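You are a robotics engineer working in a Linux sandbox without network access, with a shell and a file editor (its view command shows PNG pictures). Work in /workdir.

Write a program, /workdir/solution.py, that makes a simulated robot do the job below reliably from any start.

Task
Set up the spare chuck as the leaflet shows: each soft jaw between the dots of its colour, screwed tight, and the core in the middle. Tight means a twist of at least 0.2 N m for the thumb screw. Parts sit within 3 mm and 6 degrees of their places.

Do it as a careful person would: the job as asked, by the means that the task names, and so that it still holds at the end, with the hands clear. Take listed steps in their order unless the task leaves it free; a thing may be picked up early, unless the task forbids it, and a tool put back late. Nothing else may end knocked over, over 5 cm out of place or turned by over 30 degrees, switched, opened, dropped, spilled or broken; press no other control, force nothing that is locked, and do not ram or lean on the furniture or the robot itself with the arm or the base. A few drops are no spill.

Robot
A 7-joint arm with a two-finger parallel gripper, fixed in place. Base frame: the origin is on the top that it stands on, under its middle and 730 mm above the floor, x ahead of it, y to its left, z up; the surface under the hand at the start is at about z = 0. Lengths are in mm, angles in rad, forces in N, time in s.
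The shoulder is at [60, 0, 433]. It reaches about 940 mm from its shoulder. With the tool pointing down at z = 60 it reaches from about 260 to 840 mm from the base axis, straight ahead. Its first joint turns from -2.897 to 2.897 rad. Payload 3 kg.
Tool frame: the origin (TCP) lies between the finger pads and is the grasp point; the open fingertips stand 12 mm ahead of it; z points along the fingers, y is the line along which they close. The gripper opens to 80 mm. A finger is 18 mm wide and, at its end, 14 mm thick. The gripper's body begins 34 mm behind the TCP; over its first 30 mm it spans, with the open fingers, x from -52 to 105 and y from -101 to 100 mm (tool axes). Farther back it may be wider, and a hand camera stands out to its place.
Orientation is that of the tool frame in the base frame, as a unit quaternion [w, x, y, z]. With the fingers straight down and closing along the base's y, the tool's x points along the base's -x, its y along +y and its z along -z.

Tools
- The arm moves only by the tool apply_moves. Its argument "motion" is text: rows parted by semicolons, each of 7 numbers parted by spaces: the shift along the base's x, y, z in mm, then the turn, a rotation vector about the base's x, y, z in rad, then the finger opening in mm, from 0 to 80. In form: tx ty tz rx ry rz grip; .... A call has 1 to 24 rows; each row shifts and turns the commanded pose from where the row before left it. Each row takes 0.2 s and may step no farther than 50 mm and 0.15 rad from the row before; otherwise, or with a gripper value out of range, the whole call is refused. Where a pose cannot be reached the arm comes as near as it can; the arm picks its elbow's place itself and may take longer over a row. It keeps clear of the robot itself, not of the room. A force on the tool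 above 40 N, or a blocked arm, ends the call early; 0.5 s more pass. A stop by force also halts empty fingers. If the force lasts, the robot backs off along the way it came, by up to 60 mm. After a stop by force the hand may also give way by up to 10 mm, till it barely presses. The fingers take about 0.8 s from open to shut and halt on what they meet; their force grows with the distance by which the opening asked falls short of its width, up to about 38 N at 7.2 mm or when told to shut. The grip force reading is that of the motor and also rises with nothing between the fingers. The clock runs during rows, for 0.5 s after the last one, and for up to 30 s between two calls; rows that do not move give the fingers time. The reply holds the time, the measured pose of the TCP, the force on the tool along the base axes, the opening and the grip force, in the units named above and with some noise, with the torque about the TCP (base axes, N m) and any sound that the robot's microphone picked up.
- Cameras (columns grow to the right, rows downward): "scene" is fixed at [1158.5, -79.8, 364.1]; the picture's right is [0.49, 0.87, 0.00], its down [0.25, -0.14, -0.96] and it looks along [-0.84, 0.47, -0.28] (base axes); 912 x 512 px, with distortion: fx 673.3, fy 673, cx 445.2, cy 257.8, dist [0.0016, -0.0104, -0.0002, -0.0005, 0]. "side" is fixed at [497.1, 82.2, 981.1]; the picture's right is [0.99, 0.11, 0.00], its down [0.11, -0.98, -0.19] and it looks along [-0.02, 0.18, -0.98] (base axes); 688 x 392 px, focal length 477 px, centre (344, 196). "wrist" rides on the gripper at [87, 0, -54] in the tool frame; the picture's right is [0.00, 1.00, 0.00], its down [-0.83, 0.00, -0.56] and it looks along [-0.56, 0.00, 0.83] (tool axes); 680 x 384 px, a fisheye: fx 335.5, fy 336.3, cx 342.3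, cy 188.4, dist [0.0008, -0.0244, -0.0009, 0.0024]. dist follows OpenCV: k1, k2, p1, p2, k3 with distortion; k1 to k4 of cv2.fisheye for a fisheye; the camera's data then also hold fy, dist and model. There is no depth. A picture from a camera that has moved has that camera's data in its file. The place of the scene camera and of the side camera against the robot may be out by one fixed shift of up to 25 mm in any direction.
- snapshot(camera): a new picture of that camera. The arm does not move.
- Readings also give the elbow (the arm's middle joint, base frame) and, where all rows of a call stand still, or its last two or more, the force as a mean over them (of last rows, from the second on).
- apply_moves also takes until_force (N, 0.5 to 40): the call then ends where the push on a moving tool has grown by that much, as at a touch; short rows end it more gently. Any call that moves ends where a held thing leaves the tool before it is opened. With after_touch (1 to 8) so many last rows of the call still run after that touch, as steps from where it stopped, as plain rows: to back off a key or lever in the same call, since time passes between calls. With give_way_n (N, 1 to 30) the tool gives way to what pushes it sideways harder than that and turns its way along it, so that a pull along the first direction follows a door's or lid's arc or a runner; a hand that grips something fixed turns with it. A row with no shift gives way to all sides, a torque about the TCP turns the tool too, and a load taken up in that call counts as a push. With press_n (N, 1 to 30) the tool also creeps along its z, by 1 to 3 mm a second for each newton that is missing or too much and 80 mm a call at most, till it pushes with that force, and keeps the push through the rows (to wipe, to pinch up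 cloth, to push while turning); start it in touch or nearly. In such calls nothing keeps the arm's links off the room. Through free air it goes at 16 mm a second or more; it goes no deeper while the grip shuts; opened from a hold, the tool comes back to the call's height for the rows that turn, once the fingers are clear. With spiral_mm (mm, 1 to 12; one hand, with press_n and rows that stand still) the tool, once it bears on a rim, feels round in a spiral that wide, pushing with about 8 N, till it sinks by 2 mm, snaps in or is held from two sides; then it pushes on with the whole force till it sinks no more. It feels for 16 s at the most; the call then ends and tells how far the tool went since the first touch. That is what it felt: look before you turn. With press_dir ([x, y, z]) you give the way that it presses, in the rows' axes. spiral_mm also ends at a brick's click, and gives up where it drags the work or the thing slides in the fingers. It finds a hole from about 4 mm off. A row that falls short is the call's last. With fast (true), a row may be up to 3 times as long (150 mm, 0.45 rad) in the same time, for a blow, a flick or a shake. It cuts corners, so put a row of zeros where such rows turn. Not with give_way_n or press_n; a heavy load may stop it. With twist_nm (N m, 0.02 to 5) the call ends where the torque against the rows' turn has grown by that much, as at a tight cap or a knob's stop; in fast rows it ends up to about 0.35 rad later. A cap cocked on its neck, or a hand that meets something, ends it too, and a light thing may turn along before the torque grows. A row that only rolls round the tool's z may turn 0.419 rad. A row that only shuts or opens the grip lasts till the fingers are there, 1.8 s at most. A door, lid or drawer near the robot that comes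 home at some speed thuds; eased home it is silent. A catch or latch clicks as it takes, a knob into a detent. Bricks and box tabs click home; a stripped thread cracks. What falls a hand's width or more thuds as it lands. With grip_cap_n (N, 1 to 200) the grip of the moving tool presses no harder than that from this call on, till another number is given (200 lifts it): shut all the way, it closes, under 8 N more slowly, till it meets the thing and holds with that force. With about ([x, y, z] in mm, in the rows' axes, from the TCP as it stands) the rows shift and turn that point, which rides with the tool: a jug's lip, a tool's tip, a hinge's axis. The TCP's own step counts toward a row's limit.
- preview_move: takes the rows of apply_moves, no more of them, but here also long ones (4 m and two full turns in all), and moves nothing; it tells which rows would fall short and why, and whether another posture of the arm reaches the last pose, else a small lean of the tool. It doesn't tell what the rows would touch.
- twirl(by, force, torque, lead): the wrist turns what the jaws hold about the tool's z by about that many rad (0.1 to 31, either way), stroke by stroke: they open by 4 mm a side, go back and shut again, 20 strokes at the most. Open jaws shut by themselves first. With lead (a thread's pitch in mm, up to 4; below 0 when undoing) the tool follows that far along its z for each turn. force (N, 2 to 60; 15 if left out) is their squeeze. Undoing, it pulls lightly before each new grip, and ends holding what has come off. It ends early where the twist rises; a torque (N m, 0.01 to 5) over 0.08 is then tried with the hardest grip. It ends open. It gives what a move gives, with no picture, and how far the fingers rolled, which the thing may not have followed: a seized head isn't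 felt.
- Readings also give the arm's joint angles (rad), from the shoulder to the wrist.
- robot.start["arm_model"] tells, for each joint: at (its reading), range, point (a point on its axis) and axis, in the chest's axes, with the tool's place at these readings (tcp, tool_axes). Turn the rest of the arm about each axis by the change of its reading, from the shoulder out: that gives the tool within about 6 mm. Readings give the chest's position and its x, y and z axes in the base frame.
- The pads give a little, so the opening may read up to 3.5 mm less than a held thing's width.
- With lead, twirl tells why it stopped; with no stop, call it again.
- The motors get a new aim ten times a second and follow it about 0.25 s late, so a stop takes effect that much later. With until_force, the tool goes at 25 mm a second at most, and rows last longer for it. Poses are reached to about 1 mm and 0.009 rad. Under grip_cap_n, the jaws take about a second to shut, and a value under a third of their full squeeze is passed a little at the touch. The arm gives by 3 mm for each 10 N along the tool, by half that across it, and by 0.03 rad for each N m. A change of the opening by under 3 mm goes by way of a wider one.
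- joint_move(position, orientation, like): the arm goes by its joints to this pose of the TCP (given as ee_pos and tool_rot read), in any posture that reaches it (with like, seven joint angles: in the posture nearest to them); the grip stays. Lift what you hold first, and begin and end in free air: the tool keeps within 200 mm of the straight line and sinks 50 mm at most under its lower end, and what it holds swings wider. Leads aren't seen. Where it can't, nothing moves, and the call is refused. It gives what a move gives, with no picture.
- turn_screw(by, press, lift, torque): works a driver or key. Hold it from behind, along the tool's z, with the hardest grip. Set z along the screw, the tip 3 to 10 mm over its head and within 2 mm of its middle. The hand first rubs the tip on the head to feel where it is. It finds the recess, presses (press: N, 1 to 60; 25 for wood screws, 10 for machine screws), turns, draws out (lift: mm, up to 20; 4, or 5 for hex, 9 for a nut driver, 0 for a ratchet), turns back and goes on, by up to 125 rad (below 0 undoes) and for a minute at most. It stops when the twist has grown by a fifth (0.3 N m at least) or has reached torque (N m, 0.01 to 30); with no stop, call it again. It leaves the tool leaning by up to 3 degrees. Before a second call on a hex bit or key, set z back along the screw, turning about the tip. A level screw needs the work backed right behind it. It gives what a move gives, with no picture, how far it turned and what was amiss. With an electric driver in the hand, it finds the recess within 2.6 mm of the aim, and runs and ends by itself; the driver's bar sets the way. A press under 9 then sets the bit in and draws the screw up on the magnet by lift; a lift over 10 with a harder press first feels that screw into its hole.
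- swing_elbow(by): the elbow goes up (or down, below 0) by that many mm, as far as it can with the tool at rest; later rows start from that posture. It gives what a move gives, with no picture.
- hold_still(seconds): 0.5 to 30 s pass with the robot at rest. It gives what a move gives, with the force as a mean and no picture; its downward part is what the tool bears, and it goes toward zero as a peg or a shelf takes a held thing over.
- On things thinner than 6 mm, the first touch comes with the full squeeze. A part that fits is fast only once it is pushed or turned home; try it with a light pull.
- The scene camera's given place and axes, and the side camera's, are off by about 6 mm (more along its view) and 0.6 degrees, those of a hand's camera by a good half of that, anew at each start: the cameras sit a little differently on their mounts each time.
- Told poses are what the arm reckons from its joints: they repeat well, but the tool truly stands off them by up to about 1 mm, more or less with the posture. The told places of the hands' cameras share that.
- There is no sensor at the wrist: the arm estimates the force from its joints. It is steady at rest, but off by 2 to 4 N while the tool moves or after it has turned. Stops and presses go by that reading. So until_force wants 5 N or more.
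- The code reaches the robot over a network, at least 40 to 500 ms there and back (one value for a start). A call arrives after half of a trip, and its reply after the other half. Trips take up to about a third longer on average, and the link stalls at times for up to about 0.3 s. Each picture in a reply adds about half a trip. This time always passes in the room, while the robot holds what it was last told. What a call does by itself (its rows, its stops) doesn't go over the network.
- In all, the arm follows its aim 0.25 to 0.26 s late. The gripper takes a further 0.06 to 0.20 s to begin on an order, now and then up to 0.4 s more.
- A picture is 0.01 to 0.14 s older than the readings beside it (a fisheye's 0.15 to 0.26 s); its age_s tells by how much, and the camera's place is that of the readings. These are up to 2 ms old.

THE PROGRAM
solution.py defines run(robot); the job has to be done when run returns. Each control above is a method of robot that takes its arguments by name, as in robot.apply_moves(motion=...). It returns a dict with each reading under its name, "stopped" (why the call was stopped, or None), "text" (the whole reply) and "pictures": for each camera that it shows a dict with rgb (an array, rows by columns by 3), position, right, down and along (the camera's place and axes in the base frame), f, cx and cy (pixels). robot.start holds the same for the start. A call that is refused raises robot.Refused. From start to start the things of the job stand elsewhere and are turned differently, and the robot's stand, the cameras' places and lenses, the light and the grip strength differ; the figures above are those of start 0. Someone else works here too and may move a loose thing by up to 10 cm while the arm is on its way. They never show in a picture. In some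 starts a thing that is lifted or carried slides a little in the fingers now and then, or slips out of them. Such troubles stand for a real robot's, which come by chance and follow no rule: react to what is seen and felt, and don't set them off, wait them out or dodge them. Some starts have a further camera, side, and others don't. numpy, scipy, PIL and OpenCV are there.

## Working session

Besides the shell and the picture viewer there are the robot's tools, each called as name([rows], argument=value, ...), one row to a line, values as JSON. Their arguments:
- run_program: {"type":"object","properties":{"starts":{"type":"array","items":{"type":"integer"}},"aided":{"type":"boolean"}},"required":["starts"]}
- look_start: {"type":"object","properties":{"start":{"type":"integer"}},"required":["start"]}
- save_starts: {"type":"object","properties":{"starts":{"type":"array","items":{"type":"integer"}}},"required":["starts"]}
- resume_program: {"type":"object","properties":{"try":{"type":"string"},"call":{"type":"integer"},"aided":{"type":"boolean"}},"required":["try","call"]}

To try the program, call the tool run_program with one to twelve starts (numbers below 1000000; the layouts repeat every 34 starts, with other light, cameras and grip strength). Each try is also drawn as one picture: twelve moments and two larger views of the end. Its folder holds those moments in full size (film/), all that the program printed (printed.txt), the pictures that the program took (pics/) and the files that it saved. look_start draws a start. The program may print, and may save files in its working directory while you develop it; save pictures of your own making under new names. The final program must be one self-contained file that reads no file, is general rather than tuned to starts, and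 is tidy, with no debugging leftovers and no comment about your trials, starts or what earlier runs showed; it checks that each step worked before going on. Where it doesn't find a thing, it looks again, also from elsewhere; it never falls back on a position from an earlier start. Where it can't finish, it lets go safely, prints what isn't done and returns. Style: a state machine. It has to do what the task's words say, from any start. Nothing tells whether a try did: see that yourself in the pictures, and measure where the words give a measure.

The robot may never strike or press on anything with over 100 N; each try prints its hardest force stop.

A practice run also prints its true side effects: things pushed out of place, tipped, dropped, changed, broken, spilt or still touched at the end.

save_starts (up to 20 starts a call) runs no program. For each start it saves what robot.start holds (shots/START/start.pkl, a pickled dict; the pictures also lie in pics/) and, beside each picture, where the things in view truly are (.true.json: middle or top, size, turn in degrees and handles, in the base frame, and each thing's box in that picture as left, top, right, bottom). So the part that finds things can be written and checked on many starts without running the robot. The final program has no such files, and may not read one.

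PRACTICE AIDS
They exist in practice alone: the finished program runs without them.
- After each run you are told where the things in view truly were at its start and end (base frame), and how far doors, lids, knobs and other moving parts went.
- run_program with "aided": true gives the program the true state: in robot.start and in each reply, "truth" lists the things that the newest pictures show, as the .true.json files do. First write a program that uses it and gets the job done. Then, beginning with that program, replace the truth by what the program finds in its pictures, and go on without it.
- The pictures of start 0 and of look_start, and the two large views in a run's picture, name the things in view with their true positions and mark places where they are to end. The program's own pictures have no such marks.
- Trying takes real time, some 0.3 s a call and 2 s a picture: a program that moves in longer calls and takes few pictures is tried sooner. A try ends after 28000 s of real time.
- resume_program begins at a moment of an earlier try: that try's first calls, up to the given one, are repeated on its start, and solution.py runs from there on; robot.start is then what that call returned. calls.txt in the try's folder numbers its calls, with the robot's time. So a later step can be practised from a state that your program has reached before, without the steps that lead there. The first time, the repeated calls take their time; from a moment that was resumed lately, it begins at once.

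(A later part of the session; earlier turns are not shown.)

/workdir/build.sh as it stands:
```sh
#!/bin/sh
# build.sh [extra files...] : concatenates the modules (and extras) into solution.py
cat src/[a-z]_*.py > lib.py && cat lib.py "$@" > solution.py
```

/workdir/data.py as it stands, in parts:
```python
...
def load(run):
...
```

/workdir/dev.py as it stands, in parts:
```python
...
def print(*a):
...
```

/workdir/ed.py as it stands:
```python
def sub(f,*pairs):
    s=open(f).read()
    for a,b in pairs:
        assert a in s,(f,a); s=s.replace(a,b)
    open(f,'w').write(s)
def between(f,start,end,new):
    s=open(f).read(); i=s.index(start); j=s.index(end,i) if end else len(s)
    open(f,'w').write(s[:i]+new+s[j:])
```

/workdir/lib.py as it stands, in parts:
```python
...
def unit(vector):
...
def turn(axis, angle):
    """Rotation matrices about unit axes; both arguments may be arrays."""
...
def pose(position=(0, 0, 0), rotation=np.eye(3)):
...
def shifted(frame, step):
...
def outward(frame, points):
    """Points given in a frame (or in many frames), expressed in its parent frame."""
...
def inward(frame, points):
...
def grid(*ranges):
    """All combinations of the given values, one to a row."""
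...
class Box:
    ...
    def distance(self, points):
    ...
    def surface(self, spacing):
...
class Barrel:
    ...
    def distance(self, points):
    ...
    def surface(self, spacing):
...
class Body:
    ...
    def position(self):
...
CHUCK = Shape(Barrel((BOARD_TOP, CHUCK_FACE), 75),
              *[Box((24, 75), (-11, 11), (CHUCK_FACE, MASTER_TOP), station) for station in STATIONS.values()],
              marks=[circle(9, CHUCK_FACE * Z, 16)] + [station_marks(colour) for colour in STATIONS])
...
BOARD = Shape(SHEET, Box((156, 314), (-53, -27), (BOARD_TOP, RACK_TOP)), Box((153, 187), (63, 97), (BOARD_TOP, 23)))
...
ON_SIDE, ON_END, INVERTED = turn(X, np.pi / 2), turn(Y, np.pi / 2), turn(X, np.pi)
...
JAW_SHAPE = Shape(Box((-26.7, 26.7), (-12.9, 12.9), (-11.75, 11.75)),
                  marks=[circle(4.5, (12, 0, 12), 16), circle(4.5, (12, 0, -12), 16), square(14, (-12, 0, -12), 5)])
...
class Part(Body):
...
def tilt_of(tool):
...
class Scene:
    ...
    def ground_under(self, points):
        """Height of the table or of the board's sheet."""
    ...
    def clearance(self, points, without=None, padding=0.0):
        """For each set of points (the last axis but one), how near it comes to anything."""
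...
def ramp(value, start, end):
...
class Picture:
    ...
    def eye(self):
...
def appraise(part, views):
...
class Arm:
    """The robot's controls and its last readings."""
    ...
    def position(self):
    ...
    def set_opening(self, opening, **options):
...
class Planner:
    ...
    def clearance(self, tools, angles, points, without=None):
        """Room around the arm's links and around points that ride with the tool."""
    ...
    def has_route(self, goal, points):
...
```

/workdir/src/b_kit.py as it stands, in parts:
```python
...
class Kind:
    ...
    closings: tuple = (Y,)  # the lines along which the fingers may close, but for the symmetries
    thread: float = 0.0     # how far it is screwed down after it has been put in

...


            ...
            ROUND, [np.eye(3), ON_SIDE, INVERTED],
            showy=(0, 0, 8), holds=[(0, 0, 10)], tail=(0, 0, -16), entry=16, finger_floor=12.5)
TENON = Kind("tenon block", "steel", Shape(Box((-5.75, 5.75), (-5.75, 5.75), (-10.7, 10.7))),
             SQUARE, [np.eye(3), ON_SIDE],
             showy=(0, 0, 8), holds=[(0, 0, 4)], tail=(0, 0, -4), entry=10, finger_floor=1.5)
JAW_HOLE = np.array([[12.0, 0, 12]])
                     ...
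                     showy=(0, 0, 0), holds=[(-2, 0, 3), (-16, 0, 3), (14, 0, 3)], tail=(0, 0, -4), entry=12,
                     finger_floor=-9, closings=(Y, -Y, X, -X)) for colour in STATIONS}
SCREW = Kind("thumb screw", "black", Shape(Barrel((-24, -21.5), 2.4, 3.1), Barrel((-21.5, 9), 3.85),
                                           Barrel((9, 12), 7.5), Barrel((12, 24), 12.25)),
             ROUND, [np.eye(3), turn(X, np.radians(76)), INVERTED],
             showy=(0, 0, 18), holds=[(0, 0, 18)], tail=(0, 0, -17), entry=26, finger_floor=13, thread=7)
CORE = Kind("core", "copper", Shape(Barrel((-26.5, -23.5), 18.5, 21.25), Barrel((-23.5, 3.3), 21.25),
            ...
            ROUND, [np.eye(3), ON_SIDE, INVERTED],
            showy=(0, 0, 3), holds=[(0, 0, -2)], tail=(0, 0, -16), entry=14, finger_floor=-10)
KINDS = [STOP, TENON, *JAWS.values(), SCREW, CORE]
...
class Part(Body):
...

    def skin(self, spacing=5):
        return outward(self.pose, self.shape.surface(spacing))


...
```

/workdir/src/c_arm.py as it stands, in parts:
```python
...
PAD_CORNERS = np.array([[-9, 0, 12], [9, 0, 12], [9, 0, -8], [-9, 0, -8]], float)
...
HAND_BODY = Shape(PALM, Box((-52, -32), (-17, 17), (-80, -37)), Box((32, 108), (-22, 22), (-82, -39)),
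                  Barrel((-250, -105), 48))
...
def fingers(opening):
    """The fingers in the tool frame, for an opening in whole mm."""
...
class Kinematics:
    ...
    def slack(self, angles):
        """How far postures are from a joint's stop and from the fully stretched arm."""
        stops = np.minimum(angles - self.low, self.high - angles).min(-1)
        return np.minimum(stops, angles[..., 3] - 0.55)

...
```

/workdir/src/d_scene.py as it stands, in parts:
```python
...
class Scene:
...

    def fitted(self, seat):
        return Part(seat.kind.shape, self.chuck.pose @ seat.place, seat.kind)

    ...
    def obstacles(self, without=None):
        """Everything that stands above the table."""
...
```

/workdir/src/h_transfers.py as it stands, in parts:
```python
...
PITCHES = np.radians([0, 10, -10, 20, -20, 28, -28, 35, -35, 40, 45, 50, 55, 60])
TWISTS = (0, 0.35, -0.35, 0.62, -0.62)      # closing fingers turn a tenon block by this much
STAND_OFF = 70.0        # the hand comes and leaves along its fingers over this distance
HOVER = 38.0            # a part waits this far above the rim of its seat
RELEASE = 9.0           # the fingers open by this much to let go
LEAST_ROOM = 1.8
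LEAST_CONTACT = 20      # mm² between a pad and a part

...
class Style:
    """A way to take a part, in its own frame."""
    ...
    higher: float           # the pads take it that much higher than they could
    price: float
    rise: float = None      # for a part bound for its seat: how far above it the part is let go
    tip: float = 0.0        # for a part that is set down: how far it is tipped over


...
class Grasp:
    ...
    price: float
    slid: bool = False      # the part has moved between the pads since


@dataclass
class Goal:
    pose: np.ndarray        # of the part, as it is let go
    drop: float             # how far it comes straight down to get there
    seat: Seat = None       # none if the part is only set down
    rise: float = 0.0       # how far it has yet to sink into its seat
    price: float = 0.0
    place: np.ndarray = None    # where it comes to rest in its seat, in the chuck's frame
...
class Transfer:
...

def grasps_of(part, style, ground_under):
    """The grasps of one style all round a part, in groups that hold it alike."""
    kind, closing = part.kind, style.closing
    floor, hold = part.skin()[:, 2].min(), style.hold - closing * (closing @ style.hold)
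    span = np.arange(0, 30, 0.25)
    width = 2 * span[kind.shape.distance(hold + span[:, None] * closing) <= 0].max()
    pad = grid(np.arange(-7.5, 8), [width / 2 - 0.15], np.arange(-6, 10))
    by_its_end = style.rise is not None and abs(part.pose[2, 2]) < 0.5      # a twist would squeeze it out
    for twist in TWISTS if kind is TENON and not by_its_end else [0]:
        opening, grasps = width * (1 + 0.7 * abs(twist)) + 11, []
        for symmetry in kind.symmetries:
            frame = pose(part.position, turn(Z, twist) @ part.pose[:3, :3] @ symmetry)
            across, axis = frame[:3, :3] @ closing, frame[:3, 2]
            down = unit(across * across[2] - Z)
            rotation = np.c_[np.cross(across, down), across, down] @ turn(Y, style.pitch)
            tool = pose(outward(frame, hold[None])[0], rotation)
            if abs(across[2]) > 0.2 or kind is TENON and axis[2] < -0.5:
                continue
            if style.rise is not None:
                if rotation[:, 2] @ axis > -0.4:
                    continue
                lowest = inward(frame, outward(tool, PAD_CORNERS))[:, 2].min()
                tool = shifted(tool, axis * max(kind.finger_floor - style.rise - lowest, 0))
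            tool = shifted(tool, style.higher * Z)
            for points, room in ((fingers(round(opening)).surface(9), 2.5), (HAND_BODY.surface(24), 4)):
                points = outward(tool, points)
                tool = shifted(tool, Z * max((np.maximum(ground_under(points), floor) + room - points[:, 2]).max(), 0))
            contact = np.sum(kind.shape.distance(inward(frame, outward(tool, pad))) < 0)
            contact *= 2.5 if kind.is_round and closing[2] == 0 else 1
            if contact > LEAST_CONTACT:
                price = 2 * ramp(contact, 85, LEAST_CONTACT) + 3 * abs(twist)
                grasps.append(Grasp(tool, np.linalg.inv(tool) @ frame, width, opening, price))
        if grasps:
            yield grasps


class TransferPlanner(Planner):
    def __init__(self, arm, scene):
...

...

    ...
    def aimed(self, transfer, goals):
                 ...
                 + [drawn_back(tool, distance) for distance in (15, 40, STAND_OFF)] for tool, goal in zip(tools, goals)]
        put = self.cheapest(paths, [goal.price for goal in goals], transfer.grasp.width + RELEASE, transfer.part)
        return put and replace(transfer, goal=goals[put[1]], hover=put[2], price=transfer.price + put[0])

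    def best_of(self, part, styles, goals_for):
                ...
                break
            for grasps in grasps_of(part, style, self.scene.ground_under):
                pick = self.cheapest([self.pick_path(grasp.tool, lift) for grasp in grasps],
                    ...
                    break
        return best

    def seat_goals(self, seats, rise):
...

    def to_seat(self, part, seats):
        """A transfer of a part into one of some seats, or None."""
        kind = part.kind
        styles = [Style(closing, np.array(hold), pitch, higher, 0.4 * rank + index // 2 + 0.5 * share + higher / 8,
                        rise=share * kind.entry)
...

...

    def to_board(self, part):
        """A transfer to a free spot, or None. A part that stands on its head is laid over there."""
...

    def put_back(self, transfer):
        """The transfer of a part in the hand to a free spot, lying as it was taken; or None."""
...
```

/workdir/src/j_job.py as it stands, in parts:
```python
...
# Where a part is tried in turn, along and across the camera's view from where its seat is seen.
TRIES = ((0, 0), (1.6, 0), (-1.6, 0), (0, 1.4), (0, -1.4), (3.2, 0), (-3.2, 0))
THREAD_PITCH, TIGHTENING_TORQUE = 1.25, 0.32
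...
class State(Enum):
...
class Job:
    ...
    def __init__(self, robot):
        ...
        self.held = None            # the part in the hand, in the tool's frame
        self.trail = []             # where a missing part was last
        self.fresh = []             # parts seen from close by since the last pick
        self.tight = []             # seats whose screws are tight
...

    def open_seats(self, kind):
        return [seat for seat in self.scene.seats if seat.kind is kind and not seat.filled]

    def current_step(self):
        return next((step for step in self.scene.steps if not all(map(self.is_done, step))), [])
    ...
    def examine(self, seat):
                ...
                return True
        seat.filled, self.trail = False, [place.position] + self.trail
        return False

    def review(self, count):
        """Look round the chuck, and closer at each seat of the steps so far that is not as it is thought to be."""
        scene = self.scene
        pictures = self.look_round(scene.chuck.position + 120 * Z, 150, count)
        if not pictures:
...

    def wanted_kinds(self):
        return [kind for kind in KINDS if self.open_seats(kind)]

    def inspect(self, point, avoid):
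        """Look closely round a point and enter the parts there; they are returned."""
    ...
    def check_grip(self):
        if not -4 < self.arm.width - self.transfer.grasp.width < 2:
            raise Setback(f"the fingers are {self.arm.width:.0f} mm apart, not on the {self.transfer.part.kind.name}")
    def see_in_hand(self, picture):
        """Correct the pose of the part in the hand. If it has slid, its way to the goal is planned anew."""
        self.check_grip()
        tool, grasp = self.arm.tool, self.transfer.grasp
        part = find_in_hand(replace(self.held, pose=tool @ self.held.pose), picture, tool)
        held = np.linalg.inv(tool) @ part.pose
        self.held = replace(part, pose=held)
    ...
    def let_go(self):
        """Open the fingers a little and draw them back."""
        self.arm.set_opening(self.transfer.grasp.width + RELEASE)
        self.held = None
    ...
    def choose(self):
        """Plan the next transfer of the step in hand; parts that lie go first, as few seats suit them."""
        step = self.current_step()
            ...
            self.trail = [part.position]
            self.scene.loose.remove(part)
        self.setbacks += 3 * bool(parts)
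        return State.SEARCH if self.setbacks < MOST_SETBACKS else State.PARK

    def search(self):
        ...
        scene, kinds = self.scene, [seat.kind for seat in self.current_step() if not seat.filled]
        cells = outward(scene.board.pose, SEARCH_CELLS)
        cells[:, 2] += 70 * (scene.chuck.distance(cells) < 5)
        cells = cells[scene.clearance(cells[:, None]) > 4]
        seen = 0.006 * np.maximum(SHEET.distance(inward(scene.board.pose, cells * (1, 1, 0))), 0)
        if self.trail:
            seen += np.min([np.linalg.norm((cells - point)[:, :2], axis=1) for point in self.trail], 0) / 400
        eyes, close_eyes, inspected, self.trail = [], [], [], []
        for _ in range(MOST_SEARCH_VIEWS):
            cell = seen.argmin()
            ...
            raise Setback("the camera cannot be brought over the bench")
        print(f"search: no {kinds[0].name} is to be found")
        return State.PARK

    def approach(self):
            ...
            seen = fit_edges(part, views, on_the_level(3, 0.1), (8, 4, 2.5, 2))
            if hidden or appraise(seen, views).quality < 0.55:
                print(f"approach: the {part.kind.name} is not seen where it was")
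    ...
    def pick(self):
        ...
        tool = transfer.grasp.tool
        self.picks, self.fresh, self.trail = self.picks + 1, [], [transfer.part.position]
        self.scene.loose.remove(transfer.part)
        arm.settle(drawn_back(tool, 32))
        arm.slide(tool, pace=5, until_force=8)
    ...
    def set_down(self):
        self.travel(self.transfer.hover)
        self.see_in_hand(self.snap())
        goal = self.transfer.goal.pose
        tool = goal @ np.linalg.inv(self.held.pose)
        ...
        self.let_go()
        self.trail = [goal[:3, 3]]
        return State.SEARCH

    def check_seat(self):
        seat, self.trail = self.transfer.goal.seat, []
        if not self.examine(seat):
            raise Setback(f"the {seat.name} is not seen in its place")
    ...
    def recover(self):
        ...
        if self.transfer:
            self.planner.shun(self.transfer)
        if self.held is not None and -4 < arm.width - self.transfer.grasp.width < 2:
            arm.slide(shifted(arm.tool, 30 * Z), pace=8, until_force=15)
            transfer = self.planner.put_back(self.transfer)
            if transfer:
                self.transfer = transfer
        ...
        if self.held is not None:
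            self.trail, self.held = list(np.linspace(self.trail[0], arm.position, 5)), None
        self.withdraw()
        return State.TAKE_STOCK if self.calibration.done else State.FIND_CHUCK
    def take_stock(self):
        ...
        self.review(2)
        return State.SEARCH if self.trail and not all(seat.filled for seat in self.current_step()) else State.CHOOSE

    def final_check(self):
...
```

```bash
cd /workdir; cp -r src src_v18; cat > e1.py <<'E'
from ed import *
sub('src/c_arm.py',('''        stops = np.minimum(angles - self.low, self.high - angles).min(-1)
''','''        stops = np.minimum(angles - self.low, self.high + (0, 0, 0, 0.07, 0, 0, 0) - angles).min(-1)
'''),('''"""How far postures are from a joint's stop and from the fully stretched arm."""''','''"""How far postures are from a joint's stop and from the stretched arm; the elbow may fold nearly shut."""'''))
f='src/h_transfers.py'
sub(f,('''TWISTS = (0, 0.35, -0.35, 0.62, -0.62)      # closing fingers turn a tenon block by this much
''','''TWISTS = (0.26, -0.26, 0.52, -0.52, 0.78)
'''),
('''    rise: float = None      # for a part bound for its seat: how far above it the part is let go
    tip: float = 0.0        # for a part that is set down: how far it is tipped over
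''','''    rise: float = None      # for a part that is to end upright: how far it need not go into its seat
    tip: float = 0.0        # for a part that is set down: how far it is tipped over, or left leaning
    twist: float = 0.0      # the fingers close that much askew to it
'''),
('''    price: float
    slid: bool = False ''','''    price: float
    play: float = 0.0       # how much wider the fingers may stay if they close askew
    slid: bool = False '''))
between(f,'def grasps_of(','class TransferPlanner','''def grasps_of(part, style, ground_under):
    """The grasps of one style all round a part; they all hold it alike."""
    kind, closing = part.kind, style.closing
    floor, hold = part.skin()[:, 2].min(), style.hold - closing * (closing @ style.hold)
    span = np.arange(0, 30, 0.25)
    width = 2 * span[kind.shape.distance(hold + span[:, None] * closing) <= 0].max()
    pad, grasps = grid(np.arange(-7.5, 8), [width / 2 - 0.15], np.arange(-6, 10)), []
    for symmetry in kind.symmetries:
        frame = pose(part.position, turn(Z, style.twist) @ part.pose[:3, :3] @ symmetry)
        across, axis = frame[:3, :3] @ closing, frame[:3, 2]
        if abs(across[2]) > 0.2 or kind is TENON and axis[2] < -0.5:
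            continue
        down = unit(across * across[2] - Z)
        rotation = np.c_[np.cross(across, down), across, down] @ turn(Y, style.pitch)
        tool, play = pose(outward(frame, hold[None])[0], rotation), 0
        if style.twist:
            skin = inward(tool, part.skin(3))
            play = max(2 * np.abs(skin[np.abs(skin[:, 0]) < 14, 1]).max() - width, 0.1)
        if style.rise is not None:
            if rotation[:, 2] @ axis > -0.4:
                continue
            lowest = inward(frame, outward(tool, PAD_CORNERS))[:, 2].min()
            tool = shifted(tool, axis * max(kind.finger_floor - style.rise - lowest, 0))
        tool, opening = shifted(tool, style.higher * Z), width + play + 11
        for points, room in ((fingers(round(opening)).surface(9), 2.5), (HAND_BODY.surface(24), 4)):
            points = outward(tool, points)
            tool = shifted(tool, Z * max((np.maximum(ground_under(points), floor) + room - points[:, 2]).max(), 0))
        contact = np.sum(kind.shape.distance(inward(frame, outward(tool, pad))) < 0)
        contact *= 2.5 if kind.is_round and closing[2] == 0 else 1
        if contact > LEAST_CONTACT and opening <= 80:
            price = 2 * ramp(contact, 85, LEAST_CONTACT)
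            grasps.append(Grasp(tool, np.linalg.inv(tool) @ frame, width, opening, price, play))
    return grasps


''')
between(f,'            for grasps in grasps_of(part','        return best\n','''            grasps = grasps_of(part, style, self.scene.ground_under)
            pick = grasps and self.cheapest([self.pick_path(grasp.tool, lift) for grasp in grasps],
                                            [grasp.price for grasp in grasps], grasps[0].opening, part,
                                            outward(grasps[0].held, part.shape.surface(6)))
            if pick:
                grasp = grasps[pick[1]]
                transfer = self.aimed(Transfer(part, grasp, lift, pick[2], style.price + pick[0]),
                                      goals_for(style, grasp))
                best = min(filter(None, (best, transfer)), key=lambda transfer: transfer.price, default=None)
''')
sub(f,('''[goal.price for goal in goals], transfer.grasp.width + RELEASE, transfer.part)''','''[goal.price for goal in goals], transfer.grasp.release, transfer.part)'''),
('''    slid: bool = False      # the part has moved between the pads since
''','''    slid: bool = False      # the part has moved between the pads since

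    @property
    def release(self):
        return self.width + self.play + RELEASE

    def fits(self, width):
        """Whether fingers that stand this far apart have the part between them."""
        return -4 < width - self.width < 2 + self.play
'''))
between(f,'    def to_board(','    def put_back','''    def to_upright(self, part):
        """A transfer that stands a lying part on a free spot, or None. It rights itself from a small lean."""
        kind, spots = part.kind, self.free_spots(part)
        if abs(part.pose[2, 2]) > 0.5:
            return None

        def goals_for(style, grasp):
            hand = inward(pose(rotation=grasp.held[:3, :3]), np.eye(3))     # its axes in the part's frame
            towards_upright = np.sign(hand[0, 2]) * style.tip
            return self.set_down_goals(kind, turn(hand[1], -towards_upright), spots)

        styles = [Style(closing, np.array(hold), pitch, 0, 0.4 * rank + index // 2 + 3 * lean, kind.entry / 2, lean)
                  for (rank, hold), (index, closing), lean, pitch
                  in product(enumerate(kind.holds), enumerate(kind.closings), kind.leans, PITCHES)]
        return self.best_of(part, styles, goals_for)

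    def to_board(self, part, twists=(0,)):
        """A transfer to a free spot, or None. A part that stands on its head is laid over there."""
        kind, spots = part.kind, self.free_spots(part)

        def goals_for(style, grasp):
            return self.set_down_goals(kind, grasp.tool[:3, :3] @ turn(Y, -style.tip) @ grasp.held[:3, :3], spots)

        inverted = kind is not TENON and part.pose[2, 2] < -0.5
        holds, tips = ([kind.tail], np.radians([88, 76, 66])) if inverted else (kind.holds, [0])
        styles = [Style(closing, np.array(hold), pitch, higher,
                        0.4 * rank + 0.3 * index + order + higher / 8 + 3 * abs(twist), tip=tip, twist=twist)
                  for (rank, hold), (index, closing), (order, tip), higher, twist, pitch in product(
                      enumerate(holds), enumerate(kind.closings + (Z,)), enumerate(tips), (0, 4, 7), twists, PITCHES)]
        return self.best_of(part, styles, goals_for)

    def transfers(self, part, seats):
        """Transfers that take a part to one of some seats or nearer to that, the most direct first."""
        yield self.to_seat(part, seats)
        yield self.to_upright(part)
        yield self.to_board(part)
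        if not (part.kind.is_round and abs(part.pose[2, 2]) > 0.9):
            yield self.to_board(part, TWISTS)

''')
sub('src/b_kit.py',('''    thread: float = 0.0 ''','''    leans: tuple = (0,)     # from which it comes to stand upright when it is let go
    thread: float = 0.0 '''),
('''entry=16, finger_floor=12.5)''','''entry=16, finger_floor=12.5, leans=(0, 0.12))'''),
('''entry=10, finger_floor=1.5)''','''entry=10, finger_floor=1.5, leans=(0, 0.15, 0.3))'''),
('''closings=(Y, -Y, X, -X))''','''closings=(Y, -Y, X, -X), leans=(0, 0.15, 0.3))'''),
('''finger_floor=13, thread=7)''','''finger_floor=13, leans=(), thread=7)'''),
('''finger_floor=-10)''','''finger_floor=-10, leans=(0, 0.15))'''))
f='src/j_job.py'
sub(f,('''TRIES = ((0, 0), (1.6, 0), (-1.6, 0), (0, 1.4), (0, -1.4), (3.2, 0), (-3.2, 0))''','''TRIES = ((0, 0), (1.7, 0), (-1.7, 0), (3.4, 0), (-3.4, 0), (5.1, 0), (-5.1, 0), (0, 1.4), (0, -1.4))'''),
('scene.chuck.position + 120 * Z, 150','scene.chuck.position + 130 * Z, 145'),
('''        self.trail = []             # where a missing part was last
''','''        self.trails = {}            # for each kind, where a part of it that is out of sight was last
'''),
('''        seat.filled, self.trail = False, [place.position] + self.trail
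''','''        seat.filled = False
        self.trails[seat.kind] = [place.position] + self.trails.get(seat.kind, [])
'''),
('''        if not -4 < self.arm.width - self.transfer.grasp.width < 2:''','''        if not self.transfer.grasp.fits(self.arm.width):'''),
('''self.arm.set_opening(self.transfer.grasp.width + RELEASE)''','''self.arm.set_opening(self.transfer.grasp.release)'''),
('''self.held is not None and -4 < arm.width - self.transfer.grasp.width < 2:''','''self.held is not None and self.transfer.grasp.fits(arm.width):'''),
('''            self.trail, self.held = list(np.linspace(self.trail[0], arm.position, 5)), None
''','''            self.trails[self.held.kind] = list(np.linspace(self.transfer.part.position, arm.position, 5))
            self.held = None
'''),
('''        return State.SEARCH if self.trail and not all(seat.filled for seat in self.current_step()) else State.CHOOSE
''','''        return State.SEARCH
'''),
('''        seat, self.trail = self.transfer.goal.seat, []
''','''        seat = self.transfer.goal.seat
        self.trails[seat.kind] = []
'''),
('''        self.picks, self.fresh, self.trail = self.picks + 1, [], [transfer.part.position]
        self.scene.loose.remove(transfer.part)
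''','''        self.picks, self.fresh = self.picks + 1, []
        self.forget(transfer.part)
'''),
('''                self.scene.loose.remove(part)
                self.trail, self.setbacks = [part.position], self.setbacks + 1
''','''                self.forget(part)
                self.setbacks += 1
'''),
('''appraise(seen, views).quality < 0.55:''','''appraise(seen, views).quality < (0.4 if part.kind is TENON else 0.55):'''),
('''    def wanted_kinds(self):
        return [kind for kind in KINDS if self.open_seats(kind)]
''','''    def forget(self, part):
        self.scene.loose.remove(part)
        self.trails[part.kind] = [part.position]

    def wanted_kinds(self):
        return [kind for kind in KINDS if self.open_seats(kind)]

    def missing_kinds(self):
        """The kinds of the step in hand of which too few loose parts are known."""
        return [kind for kind in KINDS if any(seat.kind is kind for seat in self.current_step())
                and sum(part.kind is kind for part in self.scene.loose) < len(self.open_seats(kind))]

    def next_parts(self):
        """The known parts for the step in hand; those that lie go first, as few seats suit them."""
        kinds = [seat.kind for seat in self.current_step() if not seat.filled]
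        return sorted((part for part in self.scene.loose if part.kind in kinds),
                      key=lambda part: (part not in self.fresh, abs(part.pose[2, 2]) > 0.9))

    def adopt(self, transfers):
        """Take on the first of some transfers that the arm can get to; whether there is one."""
        self.transfer = next((transfer for transfer in transfers
                              if transfer and self.planner.has_route(transfer.approach, self.riders())), None)
        return self.transfer is not None
'''),
('''        self.see_in_hand(self.snap())
        goal = self''','''        self.check_grip()
        if not self.transfer.grasp.play:
            self.see_in_hand(self.snap())
        goal = self'''),
('''        self.trail = [goal[:3, 3]]
        return State.SEARCH
''','''        self.planner.shun(self.transfer)
        self.trails[self.transfer.part.kind] = [goal[:3, 3]]
        self.inspect(goal[:3, 3], [])
        return State.SEARCH
'''))
between(f,'        """Plan the next transfer of the step','        scene = self.scene\n' if 0 else '        cells = outward(scene.board.pose, SEARCH_CELLS)','''        """Plan the next transfer for the step in hand. If its parts are hemmed in, their neighbours make room."""
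        step, parts = self.current_step(), self.next_parts()
        self.scene.loose = [part for part in self.scene.loose if self.open_seats(part.kind)]
        if not step:
            return State.FINAL_CHECK
        if any(seat.filled and not self.is_done(seat) for seat in step):
            return State.TIGHTEN
        if self.picks >= MOST_PICKS:
            return State.PARK
        if any(self.adopt(self.planner.transfers(part, self.open_seats(part.kind))) for part in parts):
            return State.APPROACH
        gaps = {other: np.linalg.norm(other.position - part.position)
                for part in parts[:1] for other in self.scene.loose if other not in parts}
        if self.adopt(self.planner.to_board(other) for other in sorted(gaps, key=gaps.get) if gaps[other] < 80):
            return State.APPROACH
        for part in parts:
            print(f"choose: no way to take the {part.kind.name} as it was seen")
            self.forget(part)
        self.setbacks += 3 * bool(parts)
        return State.SEARCH if self.setbacks < MOST_SETBACKS else State.PARK

    def search(self):
        """Look for a missing part of the step in hand: where one was last, then wherever has been seen least."""
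        scene, kinds = self.scene, self.missing_kinds()
        if not kinds:
            return State.CHOOSE
''')
sub(f,('''        cells = cells[scene.clearance(cells[:, None]) > 4]
''','''        cells = cells[(scene.clearance(cells[:, None]) > 4) & (cells[:, 0] > -60)]
'''),
('''        if self.trail:
            seen += np.min([np.linalg.norm((cells - point)[:, :2], axis=1) for point in self.trail], 0) / 400
        eyes, close_eyes, inspected, self.trail = [], [], [], []
''','''        trail = [point for kind in kinds for point in self.trails.get(kind, [])]
        if trail:
            seen += np.min([np.linalg.norm((cells - point)[:, :2], axis=1) for point in trail], 0) / 400
        eyes, close_eyes, inspected = [], [], []
'''),
('''        print(f"search: no {kinds[0].name} is to be found")
        return State.PARK
''','''        print(f"search: no {kinds[0].name} is to be found")
        return State.CHOOSE if self.next_parts() else State.PARK
'''))
E
python3 e1.py && ./build.sh && grep -n "trail\b" src/j_job.py; cat data.py tools_truth.py | head -40
```

```text
351:        trail = [point for kind in kinds for point in self.trails.get(kind, [])]
352:        if trail:
353:            seen += np.min([np.linalg.norm((cells - point)[:, :2], axis=1) for point in trail], 0) / 400
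from viz import *
import os
ALL_KINDS=list(KINDS)
KINDS={'depth stop':STOP,'tenon block':TENON,'thumb screw':SCREW,'round mould core':CORE,**{k.name:k for k in JAWS.values()}}
def load(run):
    mount=Calibration(); meta,D=dataset(run,mount)
    ch=[t for m in meta for t in m['truth'] if t['name']=='spare chuck'][0]
    P=[D[i] for i,m in enumerate(meta) if m['tag']=='cal']
    C=[Body(CHUCK,find_dots(p,ch['centre'],130)[0]) for p in P]
    sc=Scene(); sc.chuck=calibrate(P,C,mount); sc.board=Body(BOARD,pose((*ch['centre'][:2],0),turn(Z,np.radians(ch['yaw']))))
    return meta,D,sc,P
RUNS=[r for r in sorted(glob.glob('runs/01[0-3]_start*'),key=lambda r:int(r.split('start')[1])) if os.path.exists(r+'/meta.pkl')]
def true_part(t):
    k=KINDS[t['name']]; R=turn(Z,np.radians(t['yaw'])); c=np.array(t['centre'])
    if t['tilt']>150: R=R@INVERTED
    elif t['tilt']>30: return None
    return Part(k.shape,pose(c,R),k)
def things(m): return [t for t in m['truth'] if t['name'] in KINDS]
import json,pickle,glob
def truth(s):
    out=[]
    for c in ['scene','side','wrist']:
        try: t=json.load(open(f'shots/{s}/pics/000_{c}.true.json'))['things']
        except: continue
        for x in t:
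            if not any(x['name']==y['name'] and x.get('centre')==y.get('centre') for y in out): out.append(x)
    return out
if __name__=='__main__':
  names=set()
  for s in range(34):
    st=pickle.load(open(f'shots/{s}/start.pkl','rb'))
    print('==',s,st['ee_pos'],list(st['pictures'])[2:],st['pictures']['scene']['position'],st['pictures']['wrist']['f'])
    L=[]
    for x in sorted(truth(s),key=lambda x:x['name']):
        if 'size' not in x: print(x); continue
        names.add((x['name'],tuple(x['size'])))
        if x['name'] in('spare chuck','chuck leaflet') or x['tilt']!=0 : L.append(f"{x['name']} {x['centre']} {x['yaw']} t{x['tilt']}")
    print('    ','; '.join(L))
  print(names)
```

```bash
cd /workdir; cat > e1.py <<'E'
from ed import *
sub('src/h_transfers.py',('''            hand = inward(pose(rotation=grasp.held[:3, :3]), np.eye(3))     # its axes in the part's frame
            towards_upright = np.sign(hand[0, 2]) * style.tip
            return self.set_down_goals(kind, turn(hand[1], -towards_upright), spots)
''','''            ahead, across = grasp.held[:2, :3]      # the tool's axes in the part's frame
            return self.set_down_goals(kind, turn(across, -np.sign(ahead[2]) * style.tip), spots)
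'''))
E
python3 e1.py; ./build.sh; cat > t9.py <<'E'
from data import *
from tools_truth import truth
import time,sys
from multiprocessing import Pool
class R:
    def __init__(s,st): s.start=st
def part_of(t):
    k=KINDS[t['name']]; Rz=turn(Z,np.radians(t['yaw'])); c=np.array(t['centre'],float)
    Rr=Rz@(INVERTED if t['tilt']>150 else k.rests[1] if t['tilt']>30 else np.eye(3))
    p=Part(k.shape,pose(c,Rr),k); fl=0 if t['foot_top_z'][0]<4 else 8
    p.pose[2,3]+=fl-p.skin()[:,2].min(); return p
def setup(s):
    st=pickle.load(open(f'shots/{s}/start.pkl','rb')); st.setdefault('stopped',None); arm=Arm(R(st)); sc=Scene(); T=truth(s)
    ch=[t for t in T if t['name']=='spare chuck']
    if not ch: return None
    f=pose((*ch[0]['centre'][:2],0),turn(Z,np.radians(ch[0]['yaw']))); sc.chuck=Body(CHUCK,f); sc.board=Body(BOARD,f)
    sc.loose=[part_of(t) for t in T if t['name'] in KINDS]
    return arm,sc,TransferPlanner(arm,sc)
def desc(t): 
    g=t.grasp; return '%s p%.0f>%.0f r%.0f $%.1f'%(t.part.kind.name[:3],np.degrees(tilt_of(g.tool))*np.sign(g.tool[2,0]+1e-9),np.degrees(tilt_of(t.goal.pose@np.linalg.inv(g.held))),t.goal.rise,t.price)
def settle(p,G):
    k=p.kind; up=G[2,2]
    if up>.9: Rr=turn(Z,np.arctan2(G[1,0],G[0,0]))
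    elif k.is_round: Rr=turn(Z,np.arctan2(G[1,2],G[0,2])+np.pi/2)@k.rests[1]
    else: Rr=G[:3,:3]
    p.pose=pose(G[:3,3],Rr); p.pose[2,3]+=8-p.skin()[:,2].min()
def chain(pl,p,seats):
    out=[]
    for k in range(4):
        i,t=next(((i,t) for i,t in enumerate(pl.transfers(p,seats)) if t),(None,None))
        if not t: return None,out
        if i==0: return t,out
        out.append(['','UP','BOARD','TWIST'][i]+' '+desc(t)); pl.shun(t); settle(p,t.goal.pose)
    return None,out
def one(s):
    x=setup(s)
    if x is None: return f'{s} -'
    arm,sc,pl=x; out=[]; t0=time.time()
    for step in sc.steps:
        for p in sorted([p for p in sc.loose if any(p.kind is q.kind for q in step)],key=lambda p:abs(p.pose[2,2])):
            seats=[q for q in step if q.kind is p.kind and not q.filled]
            t,o=chain(pl,p,seats); out+=o; pl.mishaps=[]
            if t:
                t.goal.seat.filled=True
                if t.price>2: out.append(desc(t))
            else: out.append('FAIL %s %s'%(p.kind.name,p.position.round())); seats[0].filled=True
            sc.loose.remove(p)
    return '%d %.0fs '%(s,time.time()-t0)+'; '.join(out)
if __name__=='__main__':
    for l in Pool(2).map(one,[int(a) for a in sys.argv[1:]] or range(34),1): print(l)
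E
export OMP_NUM_THREADS=1 OPENBLAS_NUM_THREADS=1; timeout 570 python3 t9.py
```

```text
0 4s ten p40>50 r5 $6.9
1 20s TWIST ten p28>28 r0 $5.8; yel p-10>10 r0 $2.5; thu p20>20 r0 $2.6
2 -
3 5s ten p35>35 r5 $3.5
4 8s dep p-20>20 r4 $3.6; ten p55>55 r5 $8.8
5 12s ten p28>28 r2 $2.6; red p0>0 r6 $2.9
6 4s 
7 -
8 14s TWIST ten p10>10 r0 $3.4; ten p28>28 r2 $2.7
9 3s BOARD ten p40>40 r0 $5.7; ten p35>55 r5 $7.8
10 4s 
11 11s red p0>0 r6 $2.8
12 11s ten p-10>10 r2 $2.3; ten p10>10 r2 $2.5; yel p-10>10 r0 $2.2
13 18s ten p35>35 r0 $4.2; ten p-20>20 r2 $2.7; BOARD thu p40>26 r0 $4.6; thu p-10>66 r6 $4.4
14 4s ten p28>28 r2 $2.8
15 11s BOARD ten p0>0 r0 $3.2; ten p35>55 r5 $7.3; TWIST ten p55>55 r0 $8.6
16 13s BOARD thu p50>26 r0 $4.4; thu p-10>66 r6 $4.4
17 -
18 10s dep p28>28 r8 $3.3; ten p0>0 r0 $2.2
19 14s thu p28>28 r6 $2.3; thu p28>28 r0 $3.0
20 -
21 19s TWIST ten p10>10 r0 $3.8; yel p20>20 r0 $2.5; thu p20>20 r0 $2.5
22 14s ten p20>20 r2 $2.7; thu p-20>56 r6 $3.4
23 16s ten p-28>28 r2 $4.1; yel p-20>20 r0 $2.6; thu p20>20 r0 $2.2; thu p20>20 r0 $2.5
24 13s thu p28>28 r6 $2.4; thu p28>28 r0 $3.0
25 13s thu p28>28 r6 $2.3; thu p28>28 r0 $3.0
26 14s dep p28>28 r4 $4.3; TWIST ten p45>45 r0 $6.7
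27 3s 
28 17s ten p28>28 r2 $3.3; yel p28>28 r0 $3.1; thu p20>20 r0 $2.2; thu p20>20 r0 $2.5
29 5s ten p55>55 r2 $5.6
30 12s ten p20>20 r2 $2.1; thu p20>20 r0 $2.4; thu p35>35 r0 $3.0
31 7s thu p-20>20 r0 $2.2
32 -
33 17s BOARD thu p40>26 r0 $4.5; thu p-10>66 r6 $4.4
```

```bash
cd /workdir; cat > e1.py <<'E'
from ed import *
between('src/h_transfers.py','    def transfers(','    def put_back','''    def transfers(self, parts):
        """Transfers that take one of some parts to a seat or nearer to that, the most direct first."""
        yield from map(self.to_seat, parts)
        yield from map(self.to_upright, parts)
        yield from map(self.to_board, parts)
        yield from (self.to_board(part, TWISTS) for part in parts if not part.kind.is_round or part.lies)
        gaps = {other: np.linalg.norm(other.position - part.position)
                for part in parts[:1] for other in self.scene.loose if other not in parts}
        yield from (self.to_board(other) for other in sorted(gaps, key=gaps.get) if gaps[other] < NEIGHBOURLY)

''')
sub('src/h_transfers.py',('''    def to_seat(self, part, seats):
        """A transfer of a part into one of some seats, or None."""
        kind = part.kind
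''','''    def to_seat(self, part):
        """A transfer of a part into an open seat, or None."""
        kind, seats = part.kind, self.scene.open_seats(part.kind)
'''),('''        if abs(part.pose[2, 2]) > 0.5:
            return None
''','''        if not part.lies:
            return None
'''),('''style.rise is not None and abs(part.pose[2, 2]) < 0.5''' if 0 else 'LEAST_ROOM = 1.8\n','''NEIGHBOURLY = 80.0      # a part this near another may be in the hand's way
LEAST_ROOM = 1.8
'''))
sub('src/b_kit.py',('''    def skin(self, spacing=5):''','''    @property
    def lies(self):
        return abs(self.pose[2, 2]) < 0.5

    def skin(self, spacing=5):'''))
sub('src/d_scene.py',('''    def fitted(self, seat):''','''    def open_seats(self, kind):
        return [seat for seat in self.seats if seat.kind is kind and not seat.filled]

    def fitted(self, seat):'''))
f='src/j_job.py'
sub(f,('''    def open_seats(self, kind):
        return [seat for seat in self.scene.seats if seat.kind is kind and not seat.filled]

''',''),('self.open_seats','self.scene.open_seats'),('abs(part.pose[2, 2]) > 0.9','not part.lies'))
between(f,'    def adopt(','    def inspect','')
between(f,'        if any(self.adopt(','        for part in parts:\n            print(f"choose','''        for transfer in filter(None, self.planner.transfers(parts)):
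            if self.planner.has_route(transfer.approach, self.riders()):
                self.transfer = transfer
                return State.APPROACH
''')
sub(f,('''for the step in hand. If its parts are hemmed in, their neighbours make room."""''','''for the step in hand."""'''))
E
python3 e1.py; ./build.sh; cat > t21.py <<'E'
"""Monte Carlo: moved or fallen parts"""
from t9 import *
import t9
def chain(pl,p):
    out=[]; sc=pl.scene
    for k in range(6):
        i,t=next(((i,t) for i,t in enumerate(pl.transfers([p])) if t),(None,None))
        if not t: return None,out
        if t.goal.seat: return t,out
        out.append(('NEIGH' if t.part is not p else 'TWIST' if t.grasp.play else 'UP' if i==1 else 'BOARD')); pl.shun(t); settle(t.part,t.goal.pose)
    return None,out
L=[s for s in range(34) if s not in (2,7,17,20,32)]
def one(seed):
    rng=np.random.default_rng(seed); s=L[seed%len(L)]; arm,sc,pl=setup(s)
    p=sc.loose[rng.integers(len(sc.loose))]; fall=rng.random()<FALL
    if p.kind is SCREW and p.pose[2,2]>.9: fall=True
    P0=p.pose.copy()
    for _ in range(200):
        if fall:
            c=P0[:3,3]+(sc.chuck.position-P0[:3,3])*rng.random()**2+np.r_[rng.normal(0,35,2),0]
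            Rr=turn(Z,rng.random()*6.28)@p.kind.rests[1]
        else:
            a=rng.random()*6.28; c=P0[:3,3]+rng.uniform(40,100)*np.array([np.cos(a),np.sin(a),0]); Rr=P0[:3,:3]
        p.pose=pose(c,Rr); sk=p.skin(); g=sc.ground_under(sk)
        if g.min()!=g.max(): continue
        p.pose[2,3]+=g[0]-sk[:,2].min(); sk=p.skin(); sk=sk[sk[:,2]>g[0]+4]
        if min(b.distance(sk).min() for b in sc.obstacles(p))>(1 if fall else 3.5): break
    else: return None
    for step in sc.steps:
        if any(q.kind is p.kind for q in step): break
        for q in step:
            q.filled=True; sc.loose=[o for o in sc.loose if o.kind is not q.kind]
    where=p.position.round(); loc=inward(sc.board.pose,p.position).round(); t0=time.time()
    t,o=chain(pl,p)
    return seed,s,p.kind.name,fall,where,loc,o,t is not None,round(time.time()-t0)
FALL=float(sys.argv[3]) if len(sys.argv)>3 else .3
if __name__=='__main__':
    from collections import Counter
    res=[r for r in Pool(2).map(one,range(int(sys.argv[1]),int(sys.argv[2])),1) if r]
    print(len(res),Counter((r[3],' '.join(r[6]),r[7]) for r in res)); print('cpu max',max(r[8] for r in res))
    for r in res:
        if not r[7]: print(*r)
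E
export OMP_NUM_THREADS=1 OPENBLAS_NUM_THREADS=1; timeout 570 python3 t21.py 0 200
```

```text
200 Counter({(False, '', True): 92, (True, '', True): 27, (True, '', False): 14, (True, 'TWIST', True): 13, (True, 'BOARD', True): 12, (True, 'BOARD BOARD BOARD BOARD BOARD BOARD', False): 7, (False, '', False): 6, (True, 'NEIGH', False): 5, (True, 'UP', True): 5, (True, 'BOARD BOARD BOARD BOARD UP', True): 5, (True, 'BOARD BOARD BOARD BOARD BOARD UP', False): 3, (False, 'TWIST', True): 2, (True, 'BOARD BOARD BOARD BOARD', True): 2, (True, 'TWIST BOARD BOARD BOARD BOARD BOARD', False): 2, (True, 'BOARD UP', True): 2, (True, 'NEIGH NEIGH', False): 1, (True, 'BOARD BOARD BOARD UP', True): 1, (True, 'BOARD BOARD BOARD', True): 1})
cpu max 56
1 1 tenon block False [355. 833.  19.] [-403.   65.   19.] [] False 3
2 3 thumb screw True [660. 276.  17.] [190. -14.  17.] ['NEIGH'] False 7
7 9 thumb screw True [817. 233.  17.] [347. -57.  17.] [] False 3
9 11 yellow soft jaw True [169. 331.  21.] [-301.   41.   21.] ['BOARD', 'BOARD', 'BOARD', 'BOARD', 'BOARD', 'UP'] False 43
10 12 thumb screw True [639. 236.  17.] [119.  -4.  17.] [] False 3
22 26 thumb screw True [617. 301.  17.] [147.  11.  17.] [] False 4
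41 14 core False [803. 434.  34.] [333. 144.  34.] [] False 2
53 28 thumb screw True [288. 280.  17.] [150.  -2.  17.] [] False 3
56 31 yellow soft jaw True [439. 172.  21.] [-131.  -18.   21.] ['BOARD', 'BOARD', 'BOARD', 'BOARD', 'BOARD', 'BOARD'] False 51
60 3 tenon block True [155. 124.   6.] [-315. -166.    6.] [] False 5
75 21 core True [349. 305.  29.] [125.  59.  29.] ['BOARD', 'BOARD', 'BOARD', 'BOARD', 'BOARD', 'UP'] False 11
80 26 thumb screw True [663. 209.  17.] [193. -81.  17.] ['NEIGH'] False 7
81 27 depth stop True [711. 292.  20.] [241.   2.  20.] ['TWIST', 'BOARD', 'BOARD', 'BOARD', 'BOARD', 'BOARD'] False 39
85 31 core False [904. 210.  34.] [334.  20.  34.] [] False 3
86 33 thumb screw True [856. 207.  17.] [286.  17.  17.] ['NEIGH', 'NEIGH'] False 14
89 3 thumb screw True [590. 304.  17.] [120.  14.  17.] ['NEIGH'] False 7
93 8 thumb screw True [801. 294.  17.] [331.   4.  17.] [] False 3
96 11 thumb screw True [571. 248.  17.] [101. -42.  17.] ['NEIGH'] False 7
97 12 tenon block False [139. 186.  19.] [-381.  -54.   19.] [] False 3
100 15 thumb screw True [590. 240.  17.] [120. -50.  17.] [] False 3
122 8 thumb screw True [559. 251.  17.] [ 89. -39.  17.] [] False 3
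123 9 depth stop True [483. 447.  20.] [ 13. 157.  20.] ['BOARD', 'BOARD', 'BOARD', 'BOARD', 'BOARD', 'BOARD'] False 18
127 13 tenon block True [354. 220.  14.] [-116.  -70.   14.] ['BOARD', 'BOARD', 'BOARD', 'BOARD', 'BOARD', 'BOARD'] False 18
130 16 core True [722. 365.  29.] [252.  75.  29.] ['BOARD', 'BOARD', 'BOARD', 'BOARD', 'BOARD', 'BOARD'] False 6
132 19 thumb screw True [346.   6.  17.] [ 81. -50.  17.] [] False 3
134 22 thumb screw True [674.  42.  17.] [104. -48.  17.] [] False 3
142 30 depth stop True [401. 326.  20.] [ 54. 111.  20.] ['BOARD', 'BOARD', 'BOARD', 'BOARD', 'BOARD', 'BOARD'] False 19
146 1 thumb screw True [224. 355.  17.] [ 75. -66.  17.] [] False 3
149 5 tenon block True [415. 364.  14.] [-55.  74.  14.] ['TWIST', 'BOARD', 'BOARD', 'BOARD', 'BOARD', 'BOARD'] False 23
151 8 thumb screw True [599. 212.  17.] [129. -78.  17.] [] False 3
153 10 core False [810. 429.  34.] [340. 139.  34.] [] False 2
156 13 thumb screw True [794. 224.  17.] [324. -66.  17.] [] False 3
163 22 yellow soft jaw True [387. 204.  21.] [-183.  114.   21.] ['BOARD', 'BOARD', 'BOARD', 'BOARD', 'BOARD', 'BOARD'] False 38
173 33 thumb screw True [691. 183.  17.] [121.  -7.  17.] ['NEIGH'] False 17
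176 3 red soft jaw True [256. 364.  21.] [-214.   74.   21.] ['BOARD', 'BOARD', 'BOARD', 'BOARD', 'BOARD', 'BOARD'] False 39
178 5 blue soft jaw True [362. 375.  21.] [-108.   85.   21.] ['BOARD', 'BOARD', 'BOARD', 'BOARD', 'BOARD', 'UP'] False 56
197 27 thumb screw True [570. 285.  17.] [100.  -5.  17.] [] False 4
198 28 yellow soft jaw False [422. 810.  20.] [-380.  132.   20.] [] False 30
```

```bash
cd /workdir; cat > t22.py <<'E'
from t9 import *
def one(a):
    s,name=a
    arm,sc,pl=setup(s); k=[k for k in ALL_KINDS if k.name==name][0]
    for step in sc.steps:
        if any(q.kind is k for q in step): break
        for q in step: q.filled=True; sc.loose=[o for o in sc.loose if o.kind is not q.kind]
    sc.loose=[o for o in sc.loose if o.kind is not k]
    p=Part(k.shape,pose(),k); sc.loose.append(p); p.pose=pose((2000,0,0)); spot=pl.free_spots(p)[0]
    az=np.arctan2(spot[1],spot[0]-60); out=[]
    for d in range(0,360,30):
        h=az+np.pi+np.radians(d)
        p.pose=pose(spot,turn(Z,h+np.pi/2)@k.rests[1]); p.pose[2,3]+=8-p.skin()[:,2].min()
        u=pl.to_upright(p); t=pl.to_seat(p) if k.shape is not JAW_SHAPE else None
        out.append('%s/%s'%(u and '%.0f'%u.price or '-',t and '%.0f'%t.price or '-'))
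    return '%d %s %s %s'%(s,name[:6],spot.round(),' '.join(out))
if __name__=='__main__':
    for l in Pool(2).map(one,[(s,n) for n in ('depth stop','tenon block','red soft jaw','core') for s in (0,11,13,22)],1): print(l)
E
export OMP_NUM_THREADS=1 OPENBLAS_NUM_THREADS=1; timeout 570 python3 t22.py
```

```text
0 depth  [295. 260.   8.] -/- 6/5 -/- -/- -/- -/7 -/- -/- -/6 -/6 6/6 -/7
11 depth  [370. 410.   8.] -/- -/- -/- -/- -/- -/- -/- -/- -/- -/- -/- -/-
13 depth  [370. 410.   8.] -/- -/- -/- -/- -/- -/- -/- -/- -/- -/- -/- -/-
22 depth  [370.  10.   8.] -/- 6/5 5/5 5/4 4/4 5/6 5/5 5/5 6/5 5/5 6/6 6/6
0 tenon  [295. 235.   8.] 8/7 8/7 7/7 -/8 8/7 -/8 8/7 8/7 7/7 -/8 8/7 -/8
11 tenon  [370. 410.   8.] -/- -/- -/- -/- -/- -/- -/- -/- -/- -/- -/- -/-
13 tenon  [295. 210.   8.] 7/7 7/7 7/7 7/7 8/7 8/7 7/7 7/7 7/7 7/7 8/7 8/7
22 tenon  [395.  10.   8.] 7/7 7/7 7/7 7/6 7/7 8/7 7/7 7/7 7/7 7/6 7/7 8/7
0 red so [295. 235.   8.] -/- 6/- 5/- -/- 6/- 7/- 7/- -/- 6/- 6/- 7/- 7/-
11 red so [195. 410.   8.] -/- 6/- 7/- 6/- 6/- 7/- -/- 6/- -/- 6/- 6/- 6/-
13 red so [295. 210.   8.] -/- 6/- 5/- 5/- 6/- 6/- 6/- -/- 6/- 6/- 7/- 7/-
22 red so [395.  10.   8.] -/- 6/- 5/- 5/- 5/- 6/- 6/- 6/- 6/- -/- 6/- -/-
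0 core [295. 360.   8.] -/- -/- 5/4 5/4 5/4 5/5 5/4 6/4 5/4 5/4 5/4 5/4
11 core [295. 360.   8.] -/- -/- 5/4 5/4 5/4 5/5 5/4 6/4 5/4 5/4 5/4 5/4
13 core [295. 360.   8.] -/- -/- 5/4 5/4 5/4 5/5 5/4 6/4 5/4 5/4 5/4 5/4
22 core [420. 185.   8.] -/- 5/4 -/- -/4 5/4 5/4 -/- 6/4 -/- 6/4 5/4 5/4
```

```bash
cd /workdir; for d in runs/01[4-8]_start*; do [ -f $d/log.txt ] || continue; x=$(grep -h "PRINT" $d/log.txt | grep "slid\|left the tool\|mm apart" | sed 's/PRINT //' | cut -c1-70 | head -3 | tr '\n' ';'); [ -n "$x" ] && echo "${d#runs/}: $x"; done; ls runs/018_start7; grep -h "left the tool" runs/018_start7/log.txt | cut -c1-200
```

```text
015_start0: 110 pick: the fingers are 0 mm apart, not on the tenon block;165 the tenon block has slid in the fingers;634 the tenon block has slid in the fingers;
015_start1: 194 the tenon block has slid in the fingers;
015_start13: 278 pick: the fingers are 0 mm apart, not on the red soft jaw;
015_start15: 76 pick: lifting was stopped: stopped in row 5: the held thing left th;496 pick: the fingers are 15 mm apart, not on the tenon block;990 the tenon block has slid in the fingers;
015_start20: 149 the tenon block has slid in the fingers;271 the tenon block has slid in the fingers;
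015_start22: 145 pick: lifting was stopped: stopped in row 5: the held thing left t;
015_start29: 136 the tenon block has slid in the fingers;
015_start4: 153 pick: the fingers are 0 mm apart, not on the tenon block;260 the tenon block has slid in the fingers;
015_start9: 134 the tenon block has slid in the fingers;194 the tenon block has slid in the fingers;308 the tenon block has slid in the fingers;
018_start0: 110 insert: a move was stopped: the held thing left the tool; the comm;371 set_down: a move was stopped: the held thing left the tool; the co;460 pick: the fingers are 0 mm apart, not on the tenon block;
018_start15: 194 pick: the fingers are 15 mm apart, not on the tenon block;250 pick: the fingers are 0 mm apart, not on the tenon block;
018_start19: 172 insert: a move was stopped: the held thing left the tool; the comm;
018_start22: 176 pick: the fingers are 0 mm apart, not on the tenon block;363 the thumb screw has slid in the fingers;432 the thumb screw has slid in the fingers;
018_start25: 107 pick: the fingers are 0 mm apart, not on the tenon block;
018_start4: 234 the tenon block has slid in the fingers;
018_start7: 72 pick: the fingers are 0 mm apart, not on the depth stop;
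calls.txt
film
film.png
log.txt
meta.pkl
pics
printed.txt
solution.py
```

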